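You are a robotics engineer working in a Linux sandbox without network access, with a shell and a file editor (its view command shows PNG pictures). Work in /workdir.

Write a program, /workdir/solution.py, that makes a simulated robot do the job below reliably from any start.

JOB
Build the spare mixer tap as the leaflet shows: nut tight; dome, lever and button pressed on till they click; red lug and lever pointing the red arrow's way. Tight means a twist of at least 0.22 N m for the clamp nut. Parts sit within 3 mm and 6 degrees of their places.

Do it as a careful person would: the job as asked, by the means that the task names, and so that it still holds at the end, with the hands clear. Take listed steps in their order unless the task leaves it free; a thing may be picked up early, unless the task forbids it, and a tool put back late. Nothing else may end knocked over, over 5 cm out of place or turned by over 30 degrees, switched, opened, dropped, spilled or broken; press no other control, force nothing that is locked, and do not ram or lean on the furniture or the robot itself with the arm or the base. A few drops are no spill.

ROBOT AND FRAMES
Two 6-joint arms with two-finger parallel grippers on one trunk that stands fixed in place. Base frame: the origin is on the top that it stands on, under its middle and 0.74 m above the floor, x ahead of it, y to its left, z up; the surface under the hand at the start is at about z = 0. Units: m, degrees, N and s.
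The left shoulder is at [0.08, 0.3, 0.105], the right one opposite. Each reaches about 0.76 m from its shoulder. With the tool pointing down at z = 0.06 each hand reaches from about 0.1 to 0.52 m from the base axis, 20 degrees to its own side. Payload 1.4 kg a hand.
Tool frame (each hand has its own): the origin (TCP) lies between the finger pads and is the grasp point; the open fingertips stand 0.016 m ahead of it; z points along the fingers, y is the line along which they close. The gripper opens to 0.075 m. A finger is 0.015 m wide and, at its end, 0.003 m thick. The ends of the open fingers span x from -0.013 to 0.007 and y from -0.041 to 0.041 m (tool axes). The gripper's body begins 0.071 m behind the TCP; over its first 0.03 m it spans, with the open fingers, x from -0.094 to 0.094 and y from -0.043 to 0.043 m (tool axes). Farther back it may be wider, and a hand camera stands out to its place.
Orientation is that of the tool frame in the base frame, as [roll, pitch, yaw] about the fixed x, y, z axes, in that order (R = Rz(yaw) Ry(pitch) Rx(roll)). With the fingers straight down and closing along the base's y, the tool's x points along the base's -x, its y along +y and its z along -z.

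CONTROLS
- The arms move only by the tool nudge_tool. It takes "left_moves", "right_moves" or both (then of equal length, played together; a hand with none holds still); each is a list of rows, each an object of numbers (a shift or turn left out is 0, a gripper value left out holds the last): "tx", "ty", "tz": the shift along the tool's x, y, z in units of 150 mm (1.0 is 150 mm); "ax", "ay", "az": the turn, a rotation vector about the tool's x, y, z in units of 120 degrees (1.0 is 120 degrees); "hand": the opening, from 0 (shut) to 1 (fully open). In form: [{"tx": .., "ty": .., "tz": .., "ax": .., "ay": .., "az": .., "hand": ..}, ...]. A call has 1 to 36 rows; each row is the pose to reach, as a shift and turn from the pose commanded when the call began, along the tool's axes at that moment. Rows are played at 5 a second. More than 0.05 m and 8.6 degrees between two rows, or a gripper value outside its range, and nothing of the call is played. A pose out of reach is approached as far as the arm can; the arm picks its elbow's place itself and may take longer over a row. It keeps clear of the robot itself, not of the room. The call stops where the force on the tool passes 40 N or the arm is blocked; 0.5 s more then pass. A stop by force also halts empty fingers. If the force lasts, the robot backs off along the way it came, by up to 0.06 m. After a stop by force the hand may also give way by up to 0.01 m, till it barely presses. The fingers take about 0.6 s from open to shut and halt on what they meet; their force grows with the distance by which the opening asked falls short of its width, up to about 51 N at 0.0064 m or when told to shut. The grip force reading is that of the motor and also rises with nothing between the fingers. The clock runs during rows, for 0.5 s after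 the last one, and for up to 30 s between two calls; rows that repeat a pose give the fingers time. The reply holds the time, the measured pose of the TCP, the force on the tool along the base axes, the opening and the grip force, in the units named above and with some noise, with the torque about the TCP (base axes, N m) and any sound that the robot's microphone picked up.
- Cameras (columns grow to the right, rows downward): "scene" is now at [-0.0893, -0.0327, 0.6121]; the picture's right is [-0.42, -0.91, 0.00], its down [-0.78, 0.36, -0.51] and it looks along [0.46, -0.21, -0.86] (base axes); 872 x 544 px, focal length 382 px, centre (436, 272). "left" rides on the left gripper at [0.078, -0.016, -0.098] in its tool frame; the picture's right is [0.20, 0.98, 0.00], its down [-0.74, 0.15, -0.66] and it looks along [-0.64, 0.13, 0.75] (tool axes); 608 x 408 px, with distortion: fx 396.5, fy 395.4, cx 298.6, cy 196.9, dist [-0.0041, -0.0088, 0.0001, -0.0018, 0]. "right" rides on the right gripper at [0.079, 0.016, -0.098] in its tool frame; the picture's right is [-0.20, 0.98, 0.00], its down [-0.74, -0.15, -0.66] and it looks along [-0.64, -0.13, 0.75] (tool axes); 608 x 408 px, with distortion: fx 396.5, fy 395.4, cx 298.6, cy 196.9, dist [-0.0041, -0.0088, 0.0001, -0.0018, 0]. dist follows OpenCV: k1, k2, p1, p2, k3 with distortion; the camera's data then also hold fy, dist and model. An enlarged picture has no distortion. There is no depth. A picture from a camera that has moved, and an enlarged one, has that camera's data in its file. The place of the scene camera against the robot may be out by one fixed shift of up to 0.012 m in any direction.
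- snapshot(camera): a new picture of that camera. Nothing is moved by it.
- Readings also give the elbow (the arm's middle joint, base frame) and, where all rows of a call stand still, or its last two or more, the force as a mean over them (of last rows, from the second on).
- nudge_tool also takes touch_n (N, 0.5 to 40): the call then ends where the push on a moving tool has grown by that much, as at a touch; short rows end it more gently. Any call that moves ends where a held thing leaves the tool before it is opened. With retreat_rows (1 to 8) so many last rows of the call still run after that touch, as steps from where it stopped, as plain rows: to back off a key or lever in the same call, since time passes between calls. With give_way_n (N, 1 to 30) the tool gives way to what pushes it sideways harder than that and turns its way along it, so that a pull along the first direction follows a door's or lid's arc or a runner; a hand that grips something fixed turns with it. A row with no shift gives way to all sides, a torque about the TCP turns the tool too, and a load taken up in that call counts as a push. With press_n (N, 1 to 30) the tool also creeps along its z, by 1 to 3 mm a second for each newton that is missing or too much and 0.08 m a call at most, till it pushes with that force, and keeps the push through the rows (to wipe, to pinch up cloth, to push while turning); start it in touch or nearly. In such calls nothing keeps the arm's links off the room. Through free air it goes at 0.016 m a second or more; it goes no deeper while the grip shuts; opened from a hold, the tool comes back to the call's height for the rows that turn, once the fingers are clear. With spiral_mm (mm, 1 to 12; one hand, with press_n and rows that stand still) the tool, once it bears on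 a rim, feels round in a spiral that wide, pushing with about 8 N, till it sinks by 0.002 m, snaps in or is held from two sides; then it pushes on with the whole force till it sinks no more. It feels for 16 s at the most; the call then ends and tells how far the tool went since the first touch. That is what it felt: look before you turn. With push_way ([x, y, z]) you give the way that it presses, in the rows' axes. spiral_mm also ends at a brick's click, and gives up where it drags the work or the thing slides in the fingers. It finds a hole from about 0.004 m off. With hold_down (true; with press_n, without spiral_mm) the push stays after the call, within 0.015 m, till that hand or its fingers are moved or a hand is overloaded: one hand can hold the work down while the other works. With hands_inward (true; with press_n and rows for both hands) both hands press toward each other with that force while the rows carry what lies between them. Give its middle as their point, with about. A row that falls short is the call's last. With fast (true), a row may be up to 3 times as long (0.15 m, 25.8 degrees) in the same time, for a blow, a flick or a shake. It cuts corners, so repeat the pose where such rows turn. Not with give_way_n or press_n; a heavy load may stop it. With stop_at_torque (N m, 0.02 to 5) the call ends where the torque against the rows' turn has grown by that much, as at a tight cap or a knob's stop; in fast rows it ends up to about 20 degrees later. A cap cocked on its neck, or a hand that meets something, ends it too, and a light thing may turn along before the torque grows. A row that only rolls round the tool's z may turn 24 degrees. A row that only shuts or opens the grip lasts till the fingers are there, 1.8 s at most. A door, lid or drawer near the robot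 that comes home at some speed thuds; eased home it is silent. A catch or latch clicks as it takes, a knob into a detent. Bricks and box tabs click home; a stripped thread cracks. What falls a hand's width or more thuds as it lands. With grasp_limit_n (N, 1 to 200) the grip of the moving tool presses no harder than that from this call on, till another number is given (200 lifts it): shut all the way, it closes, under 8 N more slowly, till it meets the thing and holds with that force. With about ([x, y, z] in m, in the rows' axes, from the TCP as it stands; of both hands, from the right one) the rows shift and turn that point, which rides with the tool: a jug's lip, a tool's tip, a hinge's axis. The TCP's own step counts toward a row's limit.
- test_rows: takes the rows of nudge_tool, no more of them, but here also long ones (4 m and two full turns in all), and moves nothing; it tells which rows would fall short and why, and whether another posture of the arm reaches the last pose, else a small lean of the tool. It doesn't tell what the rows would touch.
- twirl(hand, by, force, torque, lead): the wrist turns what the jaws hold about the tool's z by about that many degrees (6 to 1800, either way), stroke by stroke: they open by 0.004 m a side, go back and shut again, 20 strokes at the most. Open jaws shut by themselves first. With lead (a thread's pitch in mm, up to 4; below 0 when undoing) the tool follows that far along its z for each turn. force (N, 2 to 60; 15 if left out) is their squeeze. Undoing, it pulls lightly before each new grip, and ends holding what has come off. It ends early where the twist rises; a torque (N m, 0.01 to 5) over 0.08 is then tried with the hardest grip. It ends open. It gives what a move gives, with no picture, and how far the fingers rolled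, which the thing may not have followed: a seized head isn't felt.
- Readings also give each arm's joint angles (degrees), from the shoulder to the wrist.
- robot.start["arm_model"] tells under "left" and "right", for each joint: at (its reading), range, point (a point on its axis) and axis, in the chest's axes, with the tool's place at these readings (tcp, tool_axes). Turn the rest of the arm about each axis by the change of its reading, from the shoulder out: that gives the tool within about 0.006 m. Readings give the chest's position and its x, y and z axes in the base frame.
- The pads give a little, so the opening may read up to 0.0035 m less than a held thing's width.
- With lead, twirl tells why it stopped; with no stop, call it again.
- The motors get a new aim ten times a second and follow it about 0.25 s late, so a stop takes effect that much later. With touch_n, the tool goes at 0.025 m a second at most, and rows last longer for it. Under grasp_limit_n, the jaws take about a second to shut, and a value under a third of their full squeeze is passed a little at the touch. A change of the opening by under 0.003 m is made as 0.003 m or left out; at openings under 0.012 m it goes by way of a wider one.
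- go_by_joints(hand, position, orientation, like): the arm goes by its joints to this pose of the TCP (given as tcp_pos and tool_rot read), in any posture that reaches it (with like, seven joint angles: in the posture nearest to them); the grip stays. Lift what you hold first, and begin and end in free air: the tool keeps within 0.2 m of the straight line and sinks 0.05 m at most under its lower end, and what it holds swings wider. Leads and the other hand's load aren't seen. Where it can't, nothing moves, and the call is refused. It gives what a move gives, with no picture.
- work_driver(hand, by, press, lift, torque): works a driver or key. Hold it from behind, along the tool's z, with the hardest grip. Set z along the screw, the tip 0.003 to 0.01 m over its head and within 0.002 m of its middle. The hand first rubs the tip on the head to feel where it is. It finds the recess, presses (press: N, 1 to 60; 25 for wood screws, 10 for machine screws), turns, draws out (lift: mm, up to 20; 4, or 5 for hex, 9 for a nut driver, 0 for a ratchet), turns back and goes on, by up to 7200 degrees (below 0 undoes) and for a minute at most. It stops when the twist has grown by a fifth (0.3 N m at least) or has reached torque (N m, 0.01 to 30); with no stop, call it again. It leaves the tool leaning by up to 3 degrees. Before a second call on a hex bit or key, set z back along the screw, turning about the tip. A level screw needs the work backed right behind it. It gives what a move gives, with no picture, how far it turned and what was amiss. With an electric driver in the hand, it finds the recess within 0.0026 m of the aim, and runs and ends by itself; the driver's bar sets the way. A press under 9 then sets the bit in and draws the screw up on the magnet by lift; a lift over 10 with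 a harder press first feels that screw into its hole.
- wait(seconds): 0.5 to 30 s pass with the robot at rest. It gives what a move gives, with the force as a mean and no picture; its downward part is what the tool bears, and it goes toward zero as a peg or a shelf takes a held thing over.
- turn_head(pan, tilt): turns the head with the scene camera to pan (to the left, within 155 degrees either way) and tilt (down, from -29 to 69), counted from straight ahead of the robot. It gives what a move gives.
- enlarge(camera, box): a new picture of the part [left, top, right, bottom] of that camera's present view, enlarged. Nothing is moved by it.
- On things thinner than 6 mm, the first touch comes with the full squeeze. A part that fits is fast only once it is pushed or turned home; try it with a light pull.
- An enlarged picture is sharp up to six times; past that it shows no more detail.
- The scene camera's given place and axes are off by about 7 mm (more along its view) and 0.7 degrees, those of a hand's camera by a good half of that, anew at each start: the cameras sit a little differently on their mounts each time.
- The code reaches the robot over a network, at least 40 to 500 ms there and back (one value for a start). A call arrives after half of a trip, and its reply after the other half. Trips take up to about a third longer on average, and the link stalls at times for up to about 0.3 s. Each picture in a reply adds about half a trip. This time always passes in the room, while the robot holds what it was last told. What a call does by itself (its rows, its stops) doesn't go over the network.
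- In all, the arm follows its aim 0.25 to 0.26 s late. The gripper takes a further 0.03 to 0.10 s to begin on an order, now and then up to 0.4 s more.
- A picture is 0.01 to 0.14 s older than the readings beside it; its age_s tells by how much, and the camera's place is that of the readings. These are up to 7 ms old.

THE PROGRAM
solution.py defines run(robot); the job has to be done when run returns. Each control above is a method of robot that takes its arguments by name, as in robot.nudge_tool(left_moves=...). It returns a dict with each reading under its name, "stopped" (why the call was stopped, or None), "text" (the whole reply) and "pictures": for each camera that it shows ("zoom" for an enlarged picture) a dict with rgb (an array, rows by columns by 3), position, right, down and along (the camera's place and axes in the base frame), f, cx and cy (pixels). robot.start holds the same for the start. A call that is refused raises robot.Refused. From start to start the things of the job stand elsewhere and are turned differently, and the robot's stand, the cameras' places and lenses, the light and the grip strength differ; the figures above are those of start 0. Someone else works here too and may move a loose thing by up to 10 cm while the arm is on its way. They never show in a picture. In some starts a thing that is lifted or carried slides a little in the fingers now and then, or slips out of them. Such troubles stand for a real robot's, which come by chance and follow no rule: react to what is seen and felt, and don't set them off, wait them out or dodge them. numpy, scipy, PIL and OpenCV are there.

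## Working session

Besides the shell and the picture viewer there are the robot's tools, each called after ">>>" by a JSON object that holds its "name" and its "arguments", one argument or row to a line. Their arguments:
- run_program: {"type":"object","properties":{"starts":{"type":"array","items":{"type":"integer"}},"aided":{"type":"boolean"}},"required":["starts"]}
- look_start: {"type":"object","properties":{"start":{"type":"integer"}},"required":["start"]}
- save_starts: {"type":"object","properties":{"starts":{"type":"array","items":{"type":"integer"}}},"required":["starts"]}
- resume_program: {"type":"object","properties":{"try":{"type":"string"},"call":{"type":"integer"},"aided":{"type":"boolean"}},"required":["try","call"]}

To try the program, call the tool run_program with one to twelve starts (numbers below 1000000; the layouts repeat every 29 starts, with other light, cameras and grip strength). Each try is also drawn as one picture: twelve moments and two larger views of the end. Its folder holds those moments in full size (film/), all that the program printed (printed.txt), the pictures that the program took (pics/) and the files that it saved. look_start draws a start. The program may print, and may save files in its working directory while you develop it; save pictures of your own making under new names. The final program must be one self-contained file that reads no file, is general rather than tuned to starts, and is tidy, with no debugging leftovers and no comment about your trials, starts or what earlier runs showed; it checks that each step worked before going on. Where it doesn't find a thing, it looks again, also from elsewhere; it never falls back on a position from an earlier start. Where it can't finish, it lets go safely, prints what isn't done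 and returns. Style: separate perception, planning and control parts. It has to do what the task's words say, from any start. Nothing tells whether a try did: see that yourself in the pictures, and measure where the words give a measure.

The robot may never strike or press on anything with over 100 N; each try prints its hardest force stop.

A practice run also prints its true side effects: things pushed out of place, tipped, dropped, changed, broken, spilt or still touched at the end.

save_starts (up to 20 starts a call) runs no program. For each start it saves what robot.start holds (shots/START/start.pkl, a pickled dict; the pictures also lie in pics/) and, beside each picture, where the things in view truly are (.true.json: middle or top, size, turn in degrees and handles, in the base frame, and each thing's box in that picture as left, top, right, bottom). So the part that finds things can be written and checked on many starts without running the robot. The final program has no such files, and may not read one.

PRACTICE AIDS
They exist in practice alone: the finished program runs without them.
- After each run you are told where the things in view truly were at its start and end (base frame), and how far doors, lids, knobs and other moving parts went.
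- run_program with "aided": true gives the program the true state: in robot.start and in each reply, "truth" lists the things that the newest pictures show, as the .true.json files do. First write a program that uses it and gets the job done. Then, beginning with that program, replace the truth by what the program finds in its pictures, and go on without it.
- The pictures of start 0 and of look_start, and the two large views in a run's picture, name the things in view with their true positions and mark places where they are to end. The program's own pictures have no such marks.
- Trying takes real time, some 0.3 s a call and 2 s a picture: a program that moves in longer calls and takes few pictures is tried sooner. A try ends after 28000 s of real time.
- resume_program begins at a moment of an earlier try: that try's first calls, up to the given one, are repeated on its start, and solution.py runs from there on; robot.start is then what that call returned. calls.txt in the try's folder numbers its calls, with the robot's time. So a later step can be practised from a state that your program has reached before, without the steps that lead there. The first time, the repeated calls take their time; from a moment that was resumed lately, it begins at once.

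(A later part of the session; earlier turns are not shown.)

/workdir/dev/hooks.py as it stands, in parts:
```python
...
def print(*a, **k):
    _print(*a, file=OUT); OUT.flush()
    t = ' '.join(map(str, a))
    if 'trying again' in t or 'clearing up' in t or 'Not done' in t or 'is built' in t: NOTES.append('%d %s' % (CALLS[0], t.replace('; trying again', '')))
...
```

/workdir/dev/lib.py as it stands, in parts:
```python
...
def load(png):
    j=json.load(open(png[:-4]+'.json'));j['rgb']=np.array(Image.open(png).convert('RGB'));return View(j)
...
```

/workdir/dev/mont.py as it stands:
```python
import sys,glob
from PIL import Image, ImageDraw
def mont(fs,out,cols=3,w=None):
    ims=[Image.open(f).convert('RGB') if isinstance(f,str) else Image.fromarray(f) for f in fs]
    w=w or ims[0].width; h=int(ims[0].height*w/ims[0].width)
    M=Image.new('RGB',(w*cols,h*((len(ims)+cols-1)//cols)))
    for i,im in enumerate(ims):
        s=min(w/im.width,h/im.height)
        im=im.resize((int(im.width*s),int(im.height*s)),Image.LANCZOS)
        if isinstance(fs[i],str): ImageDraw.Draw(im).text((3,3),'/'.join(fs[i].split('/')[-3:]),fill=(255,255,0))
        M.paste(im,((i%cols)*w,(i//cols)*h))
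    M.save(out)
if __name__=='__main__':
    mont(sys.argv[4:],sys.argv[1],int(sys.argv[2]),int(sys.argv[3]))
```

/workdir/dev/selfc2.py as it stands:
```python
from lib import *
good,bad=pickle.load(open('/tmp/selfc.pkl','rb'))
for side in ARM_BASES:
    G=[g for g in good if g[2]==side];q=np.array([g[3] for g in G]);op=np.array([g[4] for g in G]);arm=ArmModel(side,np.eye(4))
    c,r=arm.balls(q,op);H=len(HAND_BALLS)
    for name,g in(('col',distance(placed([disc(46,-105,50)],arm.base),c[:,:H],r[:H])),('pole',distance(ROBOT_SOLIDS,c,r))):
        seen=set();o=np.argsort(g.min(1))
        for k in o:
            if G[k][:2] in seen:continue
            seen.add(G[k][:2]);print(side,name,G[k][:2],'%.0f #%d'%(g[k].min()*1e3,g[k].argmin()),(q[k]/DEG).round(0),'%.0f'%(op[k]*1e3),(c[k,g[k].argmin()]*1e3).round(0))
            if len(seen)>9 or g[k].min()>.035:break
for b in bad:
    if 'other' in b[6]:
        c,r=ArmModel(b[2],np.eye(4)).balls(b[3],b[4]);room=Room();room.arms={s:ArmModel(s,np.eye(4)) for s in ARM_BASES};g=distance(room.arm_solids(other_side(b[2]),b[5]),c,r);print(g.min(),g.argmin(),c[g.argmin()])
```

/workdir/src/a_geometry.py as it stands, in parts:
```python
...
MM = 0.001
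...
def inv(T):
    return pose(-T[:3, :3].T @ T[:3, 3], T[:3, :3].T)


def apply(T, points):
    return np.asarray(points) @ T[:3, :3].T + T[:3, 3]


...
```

View /tmp/m.png

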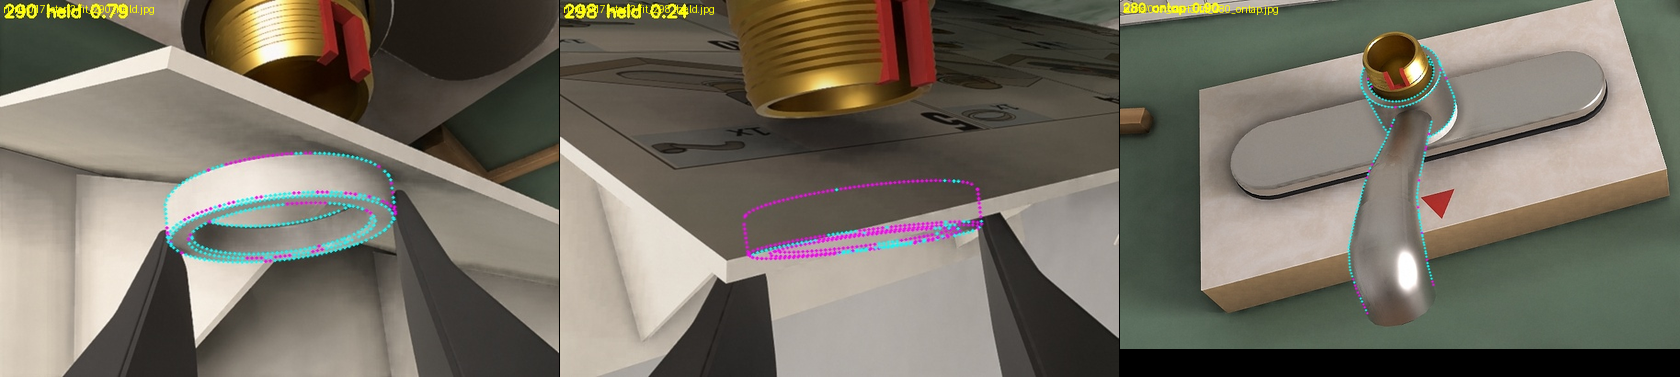

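```bash
cd /workdir/dev; python selfc.py | cut -c1-190; python selfc2.py | cut -c1-150; grep -h "out of reach" ../runs/017_start{2,6,8}/out.txt | grep row | cut -c1-330 | awk 'NR%6==1'
```

```text
27991 18
10 108 left (1 is at the shoulder) [-56.   9.  -5.  89.  13.  97.] col 50 #0 plate 50 #0 pole 50 #0 False 3 [295.  94. 181.]
2 403 left  meet the robot's body [-84.  34. -15.  60. -25.  78.] col 50 #0 plate 50 #0 pole 8 #72 False 5 [  79. -153.   59.]
2 416 left  meet the robot's body [-85.  27.   3.  33. -22.  44.] col 50 #0 plate 50 #0 pole 8 #72 False 5 [  69. -161.   37.]
2 431 left  meet the robot's body [-84.  34. -16.  61. -25.  77.] col 50 #0 plate 50 #0 pole 9 #72 False 5 [  80. -156.   61.]
2 444 left  meet the robot's body [-85.  27.   3.  33. -22.  44.] col 50 #0 plate 50 #0 pole 8 #72 False 5 [  69. -162.   41.]
6 230 right  meet the robot's body [ -34.  -30.   53.   76.   21. -107.] col 16 #19 plate 44 #0 pole 50 #0 False 5 [ 165. -347.   51.]
6 240 right  meet the robot's body [-15. -31.  51.  77. -13. 103.] col 15 #41 plate 50 #0 pole 50 #0 False 23 [ 171. -326.   60.]
6 250 right  meet the robot's body [-23. -34.  52.  68.  -6.  54.] col 20 #40 plate 50 #0 pole 50 #0 False 19 [ 172. -331.   62.]
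6 260 right  meet the robot's body [-19. -34.  51.  69.  11. -60.] col 20 #18 plate 50 #0 pole 50 #0 False 19 [ 169. -344.   62.]
6 270 right  meet the robot's body [ -18.  -33.   51.   77.   11. -109.] col 12 #20 plate 50 #0 pole 50 #0 False 24 [ 172. -346.   62.]
6 280 right  meet the robot's body [  2. -32.  52.  77. -23. 100.] col 17 #41 plate 50 #0 pole 50 #0 False 21 [ 172. -319.   59.]
8 235 left uld meet the other arm [-80.  48. -28.  41.   3. -11.] col 50 #0 plate 50 #0 pole 19 #71 False 2 [ 160. -238.   22.]
8 251 right  meet the robot's body [  15.  -30.   52.   76.   19. -106.] col 17 #19 plate 48 #1 pole 50 #0 False 5 [ 167. -257.   53.]
8 264 right  meet the robot's body [ 34. -32.  52.  75. -16. 105.] col 19 #41 plate 44 #22 pole 50 #0 False 5 [ 163. -236.   54.]
8 274 right  meet the robot's body [ 34. -37.  52.  70. -14.  73.] col 20 #40 plate 50 #0 pole 50 #0 False 18 [ 163. -232.   65.]
8 284 right  meet the robot's body [ 31. -36.  52.  69.   9. -58.] col 19 #18 plate 50 #0 pole 50 #0 False 22 [ 165. -250.   65.]
8 297 right  meet the robot's body [ 62. -17.  56.  62. -12. -47.] col 26 #18 plate 33 #5 pole 50 #0 False 5 [ 166. -244.   30.]
8 309 right  meet the robot's body [  32.  -34.   51.   77.    9. -107.] col 12 #20 plate 50 #0 pole 50 #0 False 14 [ 171. -249.   63.]
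67
left col (8, 132) 24 #66 [ 36. -28.  49.  53. -17.  37.] 71 [ 96. 386. 135.]
left col (8, 134) 27 #66 [ 36. -28.  50.  50. -17.  37.] 71 [ 98. 388. 128.]
left col (11, 150) 28 #65 [ 24. -15.  40.  53.  -2.  -2.] 72 [146. 346. 157.]
left col (8, 89) 28 #66 [ 0. -9. 40. 55. -2.  4.] 72 [157. 293. 154.]
left col (11, 148) 28 #65 [ 23. -15.  38.  55.  -2.  -3.] 72 [147. 342. 166.]
left col (8, 94) 30 #66 [ 1. -8. 40. 55. -2.  4.] 55 [159. 293. 151.]
left col (8, 92) 31 #66 [ 1. -7. 43. 50. -2.  4.] 72 [159. 293. 135.]
left col (8, 93) 31 #66 [ 1. -7. 43. 50. -2.  4.] 55 [159. 293. 135.]
left col (8, 109) 31 #65 [-12. -25.  50.  37.   4. -12.] 71 [155. 270. 119.]
left col (8, 90) 31 #66 [ 0. -7. 42. 51. -2.  4.] 72 [160. 293. 137.]
left pole (11, 356) -3 #66 [-70.   7.  -9.  83.  11. -65.] 59 [ 50.   1. 278.]
left pole (11, 416) -3 #66 [-70.   7.  -8.  82.  11. -64.] 59 [ 50.   3. 275.]
left pole (11, 428) -1 #66 [-69.   6.  -7.  81.  10. -62.] 59 [ 51.   9. 276.]
left pole (7, 456) -1 #43 [-81.  16.  16.  60. -19. 104.] 50 [ 35.  12. 115.]
left pole (7, 455) -1 #43 [-81.  16.  17.  59. -19. 104.] 50 [ 35.  12. 109.]
left pole (11, 358) -0 #66 [-69.   6.  -6.  80.  11. -64.] 59 [ 53.   3. 269.]
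left pole (11, 418) 0 #66 [-69.   6.  -5.  80.  11. -64.] 59 [ 53.   4. 267.]
left pole (7, 457) 2 #43 [-80.  14.  12.  64. -20. 105.] 50 [ 39.   7. 143.]
left pole (7, 451) 2 #43 [-81.  16.  17.  60. -19. 104.] 66 [ 34.  21. 111.]
left pole (7, 452) 3 #43 [-81.  16.  16.  60. -19. 104.] 66 [ 35.  20. 111.]
right col (6, 228) 16 #19 [ -36.  -30.   51.   78.   21. -109.] 64 [ 125. -331.  126.]
right col (8, 249) 17 #19 [  15.  -30.   51.   78.   19. -107.] 64 [ 127. -273.  127.]
right col (8, 262) 18 #42 [ 35. -32.  51.  77. -16. 106.] 64 [ 133. -287.  135.]
right col (6, 231) 18 #19 [ -36.  -30.   50.   78.   21. -109.] 64 [ 126. -334.  127.]
right col (8, 265) 19 #42 [ 35. -32.  51.  76. -15. 105.] 64 [ 134. -286.  135.]
right col (8, 309) 19 #20 [  30.  -34.   50.   75.    9. -105.] 64 [ 112. -245.  134.]
right col (8, 252) 19 #19 [  15.  -31.   50.   77.   18. -106.] 64 [ 130. -273.  128.]
right col (8, 310) 19 #20 [  29.  -34.   50.   75.    9. -105.] 64 [ 114. -247.  135.]
right col (6, 271) 19 #20 [ -18.  -33.   50.   76.   11. -106.] 64 [ 135. -300.  135.]
right col (6, 240) 19 #41 [-15. -31.  50.  76. -13. 102.] 64 [ 132. -321.  129.]
right pole (10, 79) 12 #65 [ 76.  -2.   6.  49. -25.  44.] 75 [ 65.  -0. 232.]
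right pole (2, 199) 14 #71 [ 80.  46. -22.  -8. -52. -33.] 42 [105. -30. 275.]
right pole (1, 81) 15 #73 [ 84.  19.   3.  31. -31.  19.] 75 [ 90.  -7. 327.]
right pole (5, 411) 16 #21 [110. -24.  57.  47.  -9.  50.] 52 [  5. -69.  91.]
right pole (8, 163) 16 #18 [78.  6. 34. 26. -1.  3.] 64 [83. 16. 74.]
right pole (8, 571) 17 #66 [64.  4. -4. 79. -2. 82.] 42 [ 70.   2. 291.]
right pole (8, 162) 17 #18 [78.  6. 34. 27. -1.  3.] 64 [83. 16. 77.]
right pole (1, 83) 17 #73 [ 84.  19.   4.  30. -28.  17.] 75 [ 92. -11. 328.]
right pole (8, 586) 17 #66 [63.  3. -3. 79. -2. 79.] 42 [ 70.  -7. 290.]
right pole (8, 602) 18 #66 [63.  3. -3. 79. -2. 79.] 42 [ 70.  -7. 289.]
0.010049277693033218 42 [ 0.1307 -0.2748  0.1048]
  [403 739.4] None left hand out of reach, approached as far as the arm can: row 1 (row 1: the arm would meet the robot's body; short by 0.004 m and 0.0 degrees)
  [250 352.0] None right hand out of reach, approached as far as the arm can: row 17 (row 17: the arm would meet the robot's body; short by 0.006 m and 2.0 degrees)
  [264 370.9] None right hand out of reach, approached as far as the arm can: row 1 (row 1: the arm would meet the robot's body; short by 0.007 m and 0.0 degrees)
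```

```bash
cd /workdir/dev; cat > t.py <<'E'
from lib import *
import collections
E=pickle.load(open('/tmp/heldpics.pkl','rb'));D=collections.defaultdict(dict)
for e in E:
    if e['side']!='scene':
        tips=apply(inv(e['held']),np.array([(-5.1,0,16.4),(6.5,0,16.4)])*MM);D[e['part']][e['st'],e['n']//40]='%.1f'%(tips[:,2].min()*1e3)
for k,v in D.items():print(k,' '.join(v.values()))
E
python t.py; sed -n '/^== .* clamp nut/,/^== .* dome/p' ../runs/017_start11/out.txt | sed 's/miss//; s/  */ /g' | cut -c1-150 | grep -v -E "fingers|settled" | sed -n '8,60p'
```

```text
gasket -3.4 -2.5 -2.6 -2.0 -2.0 -3.8 -4.4 -1.4 -3.4 -3.3 -3.7 -3.7 -3.2 -2.9 -3.0 1.7 -0.7 -3.3 -3.1 -3.1 -2.9 -3.0 -2.7 -1.8 -1.8
deck plate -0.5 -0.4 -0.4 0.4 -0.1 -1.0 -0.9 -1.6 0.4 0.6 0.7 0.9 1.0 1.1
bearing ring -1.2 0.8 -1.2 -0.7 -1.3 -0.3 -0.8 -0.8 -0.3 8.9 1.7 2.6 2.8 3.0 0.8 -0.1 -1.4 1.5 1.5 -0.1 -0.6 1.1 0.1 -1.2 -0.1 0.9 -0.9 -0.9
cartridge 1.6 32.4 32.4 33.3 31.8 32.8 32.9 32.9 33.7 31.5 3.1 33.6 32.7
clamp nut 1.3 3.6 5.1 2.0 1.6 3.3 2.7 2.7
dome 2.7 2.6 -0.0 3.3 2.6 2.6 1.8 3.7 3.1
lever 1.3 2.5 2.4 2.5 2.5 2.1 2.4 2.7 2.8 2.9 0.5 0.4 0.6 1.0 3.5 3.4 3.3 1.2 1.3 0.8 0.8 2.3 2.0
button -1.7 -1.0 -1.6 -1.6 -0.4 -0.1 0.4 -0.5 1.1 1.3 -0.2 0.3
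spout 60.3
[342 558s] tap [0.12 0.1 1.22 0.04 0.24 0.23] True
[346 562s] held 0.76 290 [-0.02 0.02 0.02 -0.04 -0.05 -0.06]
[346 562s] tap [-0.44 0.18 0.97 0.07 0.24 0.2 ] True
 [347 565s] lower to 132.0 lag -1.7 [-0.12 1.87 -1.65 0.52 0.23 0.12] F [ 0.8 -0.1 -1.2] M [0. 0.01 0.01] op 43.2 34.8
 [348 566s] lower to 122.0 lag 1.7 [-0.58 0.21 1.74 0.06 0.08 -0.05] F [ 1.4 -0.7 2.9] M [ 0.23 0.13 -0.03] op 43.2 35.0
 [349 568s] bear [2.5] at 122.0 lag 1.0 [-0.57 0.54 -0.76 0.33 0.11 0.09] F [0.1 0.7 0.5] M [-0.02 0.02 0.02] op 43.2 35.6
[350 568s] held 0.77 282 [ 0.03 -0.01 0.08 0.46 0.53 0.2 ]
[350 568s] tap [-0.99 0.96 -0.38 -0.13 0.13 -0.06] True
 BIAS clamp nut felt [-0.61 0.65 0.98 0.33 0.11 0.09] seen [-0.07 -0.27 2.24] ray [ 0.07 0.37 -0.93]
 [354 578s] travel [ 0.36 -0.17 -2.23 -0.12 0.28 0.1 ] F [0.2 0. 0.3] M [-0.01 0.02 0.02] op 59.2 0.0
[355 578s] ontap clamp nut 0.75 267 [ -0.51 -0.06 123.14 0.07 -0.39 -109.71]
 truth clamp nut [0.186, 0.009, 0.13] -23.0 0 [0.121, 0.139]
 [356 584s] travel [-0.83 -0.85 0.66 -0.07 -0. 0.05] F [-0.5 2. -2.7] M [-0.05 -0.03 -0.03] op 59.2 0.1
[357 584s] locate 0.76 253 [-0.94 1.82 -0.01 0.04 0.4 -0. ]
 [363 595s] push 3 [ 2.22 0.8 -0.88 -0.04 -0.24 1.01] F [ 0.9 -0.5 3.5] M [0.2 0.29 0.06] op 43.2 34.4
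 [367 607s] push 3 [ 1.58 -0.09 -1.37 0.11 -0.18 0.37] F [-1.7 1.9 -0.4] M [-0.1 0.07 0.04] op 43.2 34.5
 [371 618s] push 3 [ 2.89 0.82 -2.2 0.07 -0.04 0.64] F [0.8 0.8 2.5] M [0. 0.05 0.04] op 43.0 35.1
 [375 631s] push 3 [ 1.48 -0.11 -2.15 0.01 -0.15 0.68] F [1.5 0.2 2.4] M [0.2 0.4 0.04] op 42.8 32.9
 [379 642s] push 3 [ 1.66 -0.2 -1.84 -0.27 -0.03 0.01] F [0.7 0.3 2.3] M [-0.15 -0.23 0.06] op 43.0 34.3
 [383 653s] push 3 [ 1.52 -0.3 -2.48 0.07 -0.25 0.2 ] F [-2.1 1.7 0.3] M [-0.13 -0.07 0.04] op 43.2 31.4
 [387 665s] push 3 [ 2.76 0.32 -2.17 0.16 -0.29 0.29] F [ 0.2 -0.4 1.4] M [0.11 0.05 0.07] op 43.2 34.5
 [391 677s] push 3 [ 1.47 -0.61 -1.44 -0.32 0.09 0.18] F [-0.4 0.9 1.8] M [0. 0.1 0. ] op 42.8 31.3
 [395 690s] push 3 [ 1.87 -0.31 -1.45 -0.3 -0.08 0.71] F [0.6 0. 1. ] M [ 0.09 0.2 -0.02] op 43.0 32.3
 [399 699.8] stopped in row 12 (left hand): the torque grew by the amount asked; the commanded pose is now the measured one stopped in row 12 (left ha
 [404 708s] draw_tight True [-0.16 -0.08 -0.14 -0.1 0.2 3.62] F [ 1.2 -0.1 -1.8] M [-0.04 0.23 0.42] op 43.0 57.7
 [408 717s] travel [-1.81 -1.2 -2.27 -0.04 0.54 0.31] F [-0.7 0. -0.2] M [-0.01 0.01 -0.01] op 59.0 0.1
[409 717s] ontap clamp nut 0.78 267 [ -0.83 0.02 119.16 0.01 -0.38 -109.72]
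 truth clamp nut [0.186, 0.009, 0.126] -38.0 0 [0.117, 0.135]
the nut has not gone down; trying again
 [416 731s] travel [-0.29 1.02 0.69 -0.24 -0.14 0.2 ] F [-0.2 -0.1 0.5] M [ 0.01 -0.04 -0.02] op 59.0 0.0
[417 731s] locate 0.79 252 [-0.57 1.87 -0.21 0.11 0.33 0. ]
 [422 738.0] stopped in row 2 (left hand): the torque grew by the amount asked; the commanded pose is now the measured one stopped in row 2 (left hand
 [425 744s] draw_tight True [-0.08 0. 0.13 -0.12 0.24 3.38] F [-1.3 -2. 1.9] M [ 0.39 -0.1 0.41] op 43.0 58.2
 [429 752s] travel [-4.26 2.81 -2.63 -0.14 0.59 0.61] F [-0.1 -0.7 0.6] M [-0.02 -0.02 -0.05] op 59.0 0.1
[430 752s] ontap clamp nut 0.78 264 [ -0.64 0.05 118.72 -0.08 -0.42 -109.71]
 truth clamp nut [0.186, 0.009, 0.126] -38.0 0 [0.117, 0.135]
== [430 752s] dome [ 327. -326. 0.] right 0.1 376 None
```

```bash
cd /workdir; grep -B12 -A1 "did not close" runs/017_start11/out.txt | sed 's/miss//; s/  */ /g' | cut -c1-150;  grep -E "swivel|ontap spout|does not point|spout yaw" runs/017_start8/out.txt | sed 's/  */ /g' | cut -c1-110 | tail -24
```

```text
 [276 448s] travel [-1.98 2.1 0.68 0.04 0.35 0.3 ] F [-0.8 -0.4 -0.4] M [ 0. -0.04 0. ] op 22.7 0.0
[277 448s] locate 0.05 16 [-8.56 2.2 -0.02 0.02 -0.01 0.18]
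the cartridge is not where it was; trying again
 [279 454s] travel [ 1.46 -0.74 -0.89 -0.13 0.15 -0.13] F [ 0.4 -0.4 0.7] M [ 0.01 -0.02 -0.02] op 22.7 0.0
 moved cartridge [ 500.4 -265.16 0. ] [ 541.39 -315.13 0. ] [(0, [0.0, 0.052])]
== [285 461s] cartridge [ 541.39 -315.13 0. ] right 1.3 509 None
 [286 466s] travel [-0.69 0.03 0.55 -0.19 0.14 0.11] F [-1.2 0.5 -0.2] M [ 0. -0.01 0.01] op 22.7 0.0
[287 466s] locate 0.76 243 [ 5.19 -2.96 4.14 -0.4 -0.53 0.62]
 [289 469s] settled [-0.85 0.22 -1.28 0.03 0.12 0.17] F [-0.8 0.5 -0.6] M [-0.01 0.01 0.05] op 22.7 0.1
 [292 473s] settled [-0.27 -0.03 -2.87 0.04 0.12 0.07] F [ 0.6 -0.5 0. ] M [ 0.03 -0.01 0.02] op 22.7 0.1
 [293 474s] fingers [-0.26 -0.13 -2.87 0.04 0.12 0.07] F [-1.9 -0.6 -0.8] M [-0.01 -0.05 -0.02] op 16.5 28.9
 [295 476s] fingers [-0.28 0.2 -0.86 -0.02 0.21 0.02] F [3. 1.1 1.3] M [0. 0.04 0.02] op 23.5 0.0
the fingers did not close on the part; trying again
 [298 482s] travel [ 0.93 -2.17 -0.89 -0.08 0.46 -0.34] F [ 0.1 0.4 -0.1] M [ 0.02 0. -0.02] op 23.5 0.1
== spout yaw 0.0
[319 463s] ontap spout 0.86 225 [ 0.21 -0.23 65.58 -0.34 1.7 -2.93]
 truth swivel spout [0.182, 0.007, 0.125] -93.0 2 [0.059, 0.191]
[570 896s] ontap spout 0.81 164 [ 0.05 -0.21 64.66 0.1 1.65 -6.03]
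 truth swivel spout [0.183, 0.012, 0.125] -96.0 2 [0.058, 0.191]
== swivel [570 896s] -6.0296673436754356 to 0.0
[585 920s] ontap spout 0.84 169 [ 0.03 -0.31 64.55 0.21 1.58 -3.58]
 truth swivel spout [0.183, 0.008, 0.125] -94.0 2 [0.059, 0.191]
== swivel [585 920s] -3.5762723268119174 to 0.0
[601 946s] ontap spout 0.79 159 [ 0.04 -0.36 64.57 0.21 1.55 -3.39]
 truth swivel spout [0.182, 0.008, 0.125] -94.0 2 [0.059, 0.191]
== swivel [601 946s] -3.391346619475644 to 0.0
[614 968s] ontap spout 0.78 156 [ 0.07 -0.35 64.67 0.09 1.51 -3.34]
 truth swivel spout [0.183, 0.008, 0.125] -94.0 2 [0.059, 0.191]
== swivel [614 968s] -3.3380839187464475 to 0.0
[626 989s] ontap spout 0.81 162 [ 0.04 -0.41 64.6 0.11 1.52 -3.12]
 truth swivel spout [0.182, 0.008, 0.125] -93.0 2 [0.059, 0.191]
== swivel [626 989s] -3.1187262498523762 to 0.0
[640 1012s] ontap spout 0.82 164 [ 0.06 -0.45 64.58 0.03 1.53 -3.31]
 truth swivel spout [0.182, 0.008, 0.125] -94.0 2 [0.059, 0.191]
== swivel [640 1012s] -3.3085483073653226 to 0.0
the spout does not point the right way; trying again
[660 1042s] ontap spout 0.79 157 [ 0.05 -0.31 64.71 0.15 1.49 -2.81]
 truth swivel spout [0.182, 0.007, 0.125] -93.0 2 [0.059, 0.191]
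```

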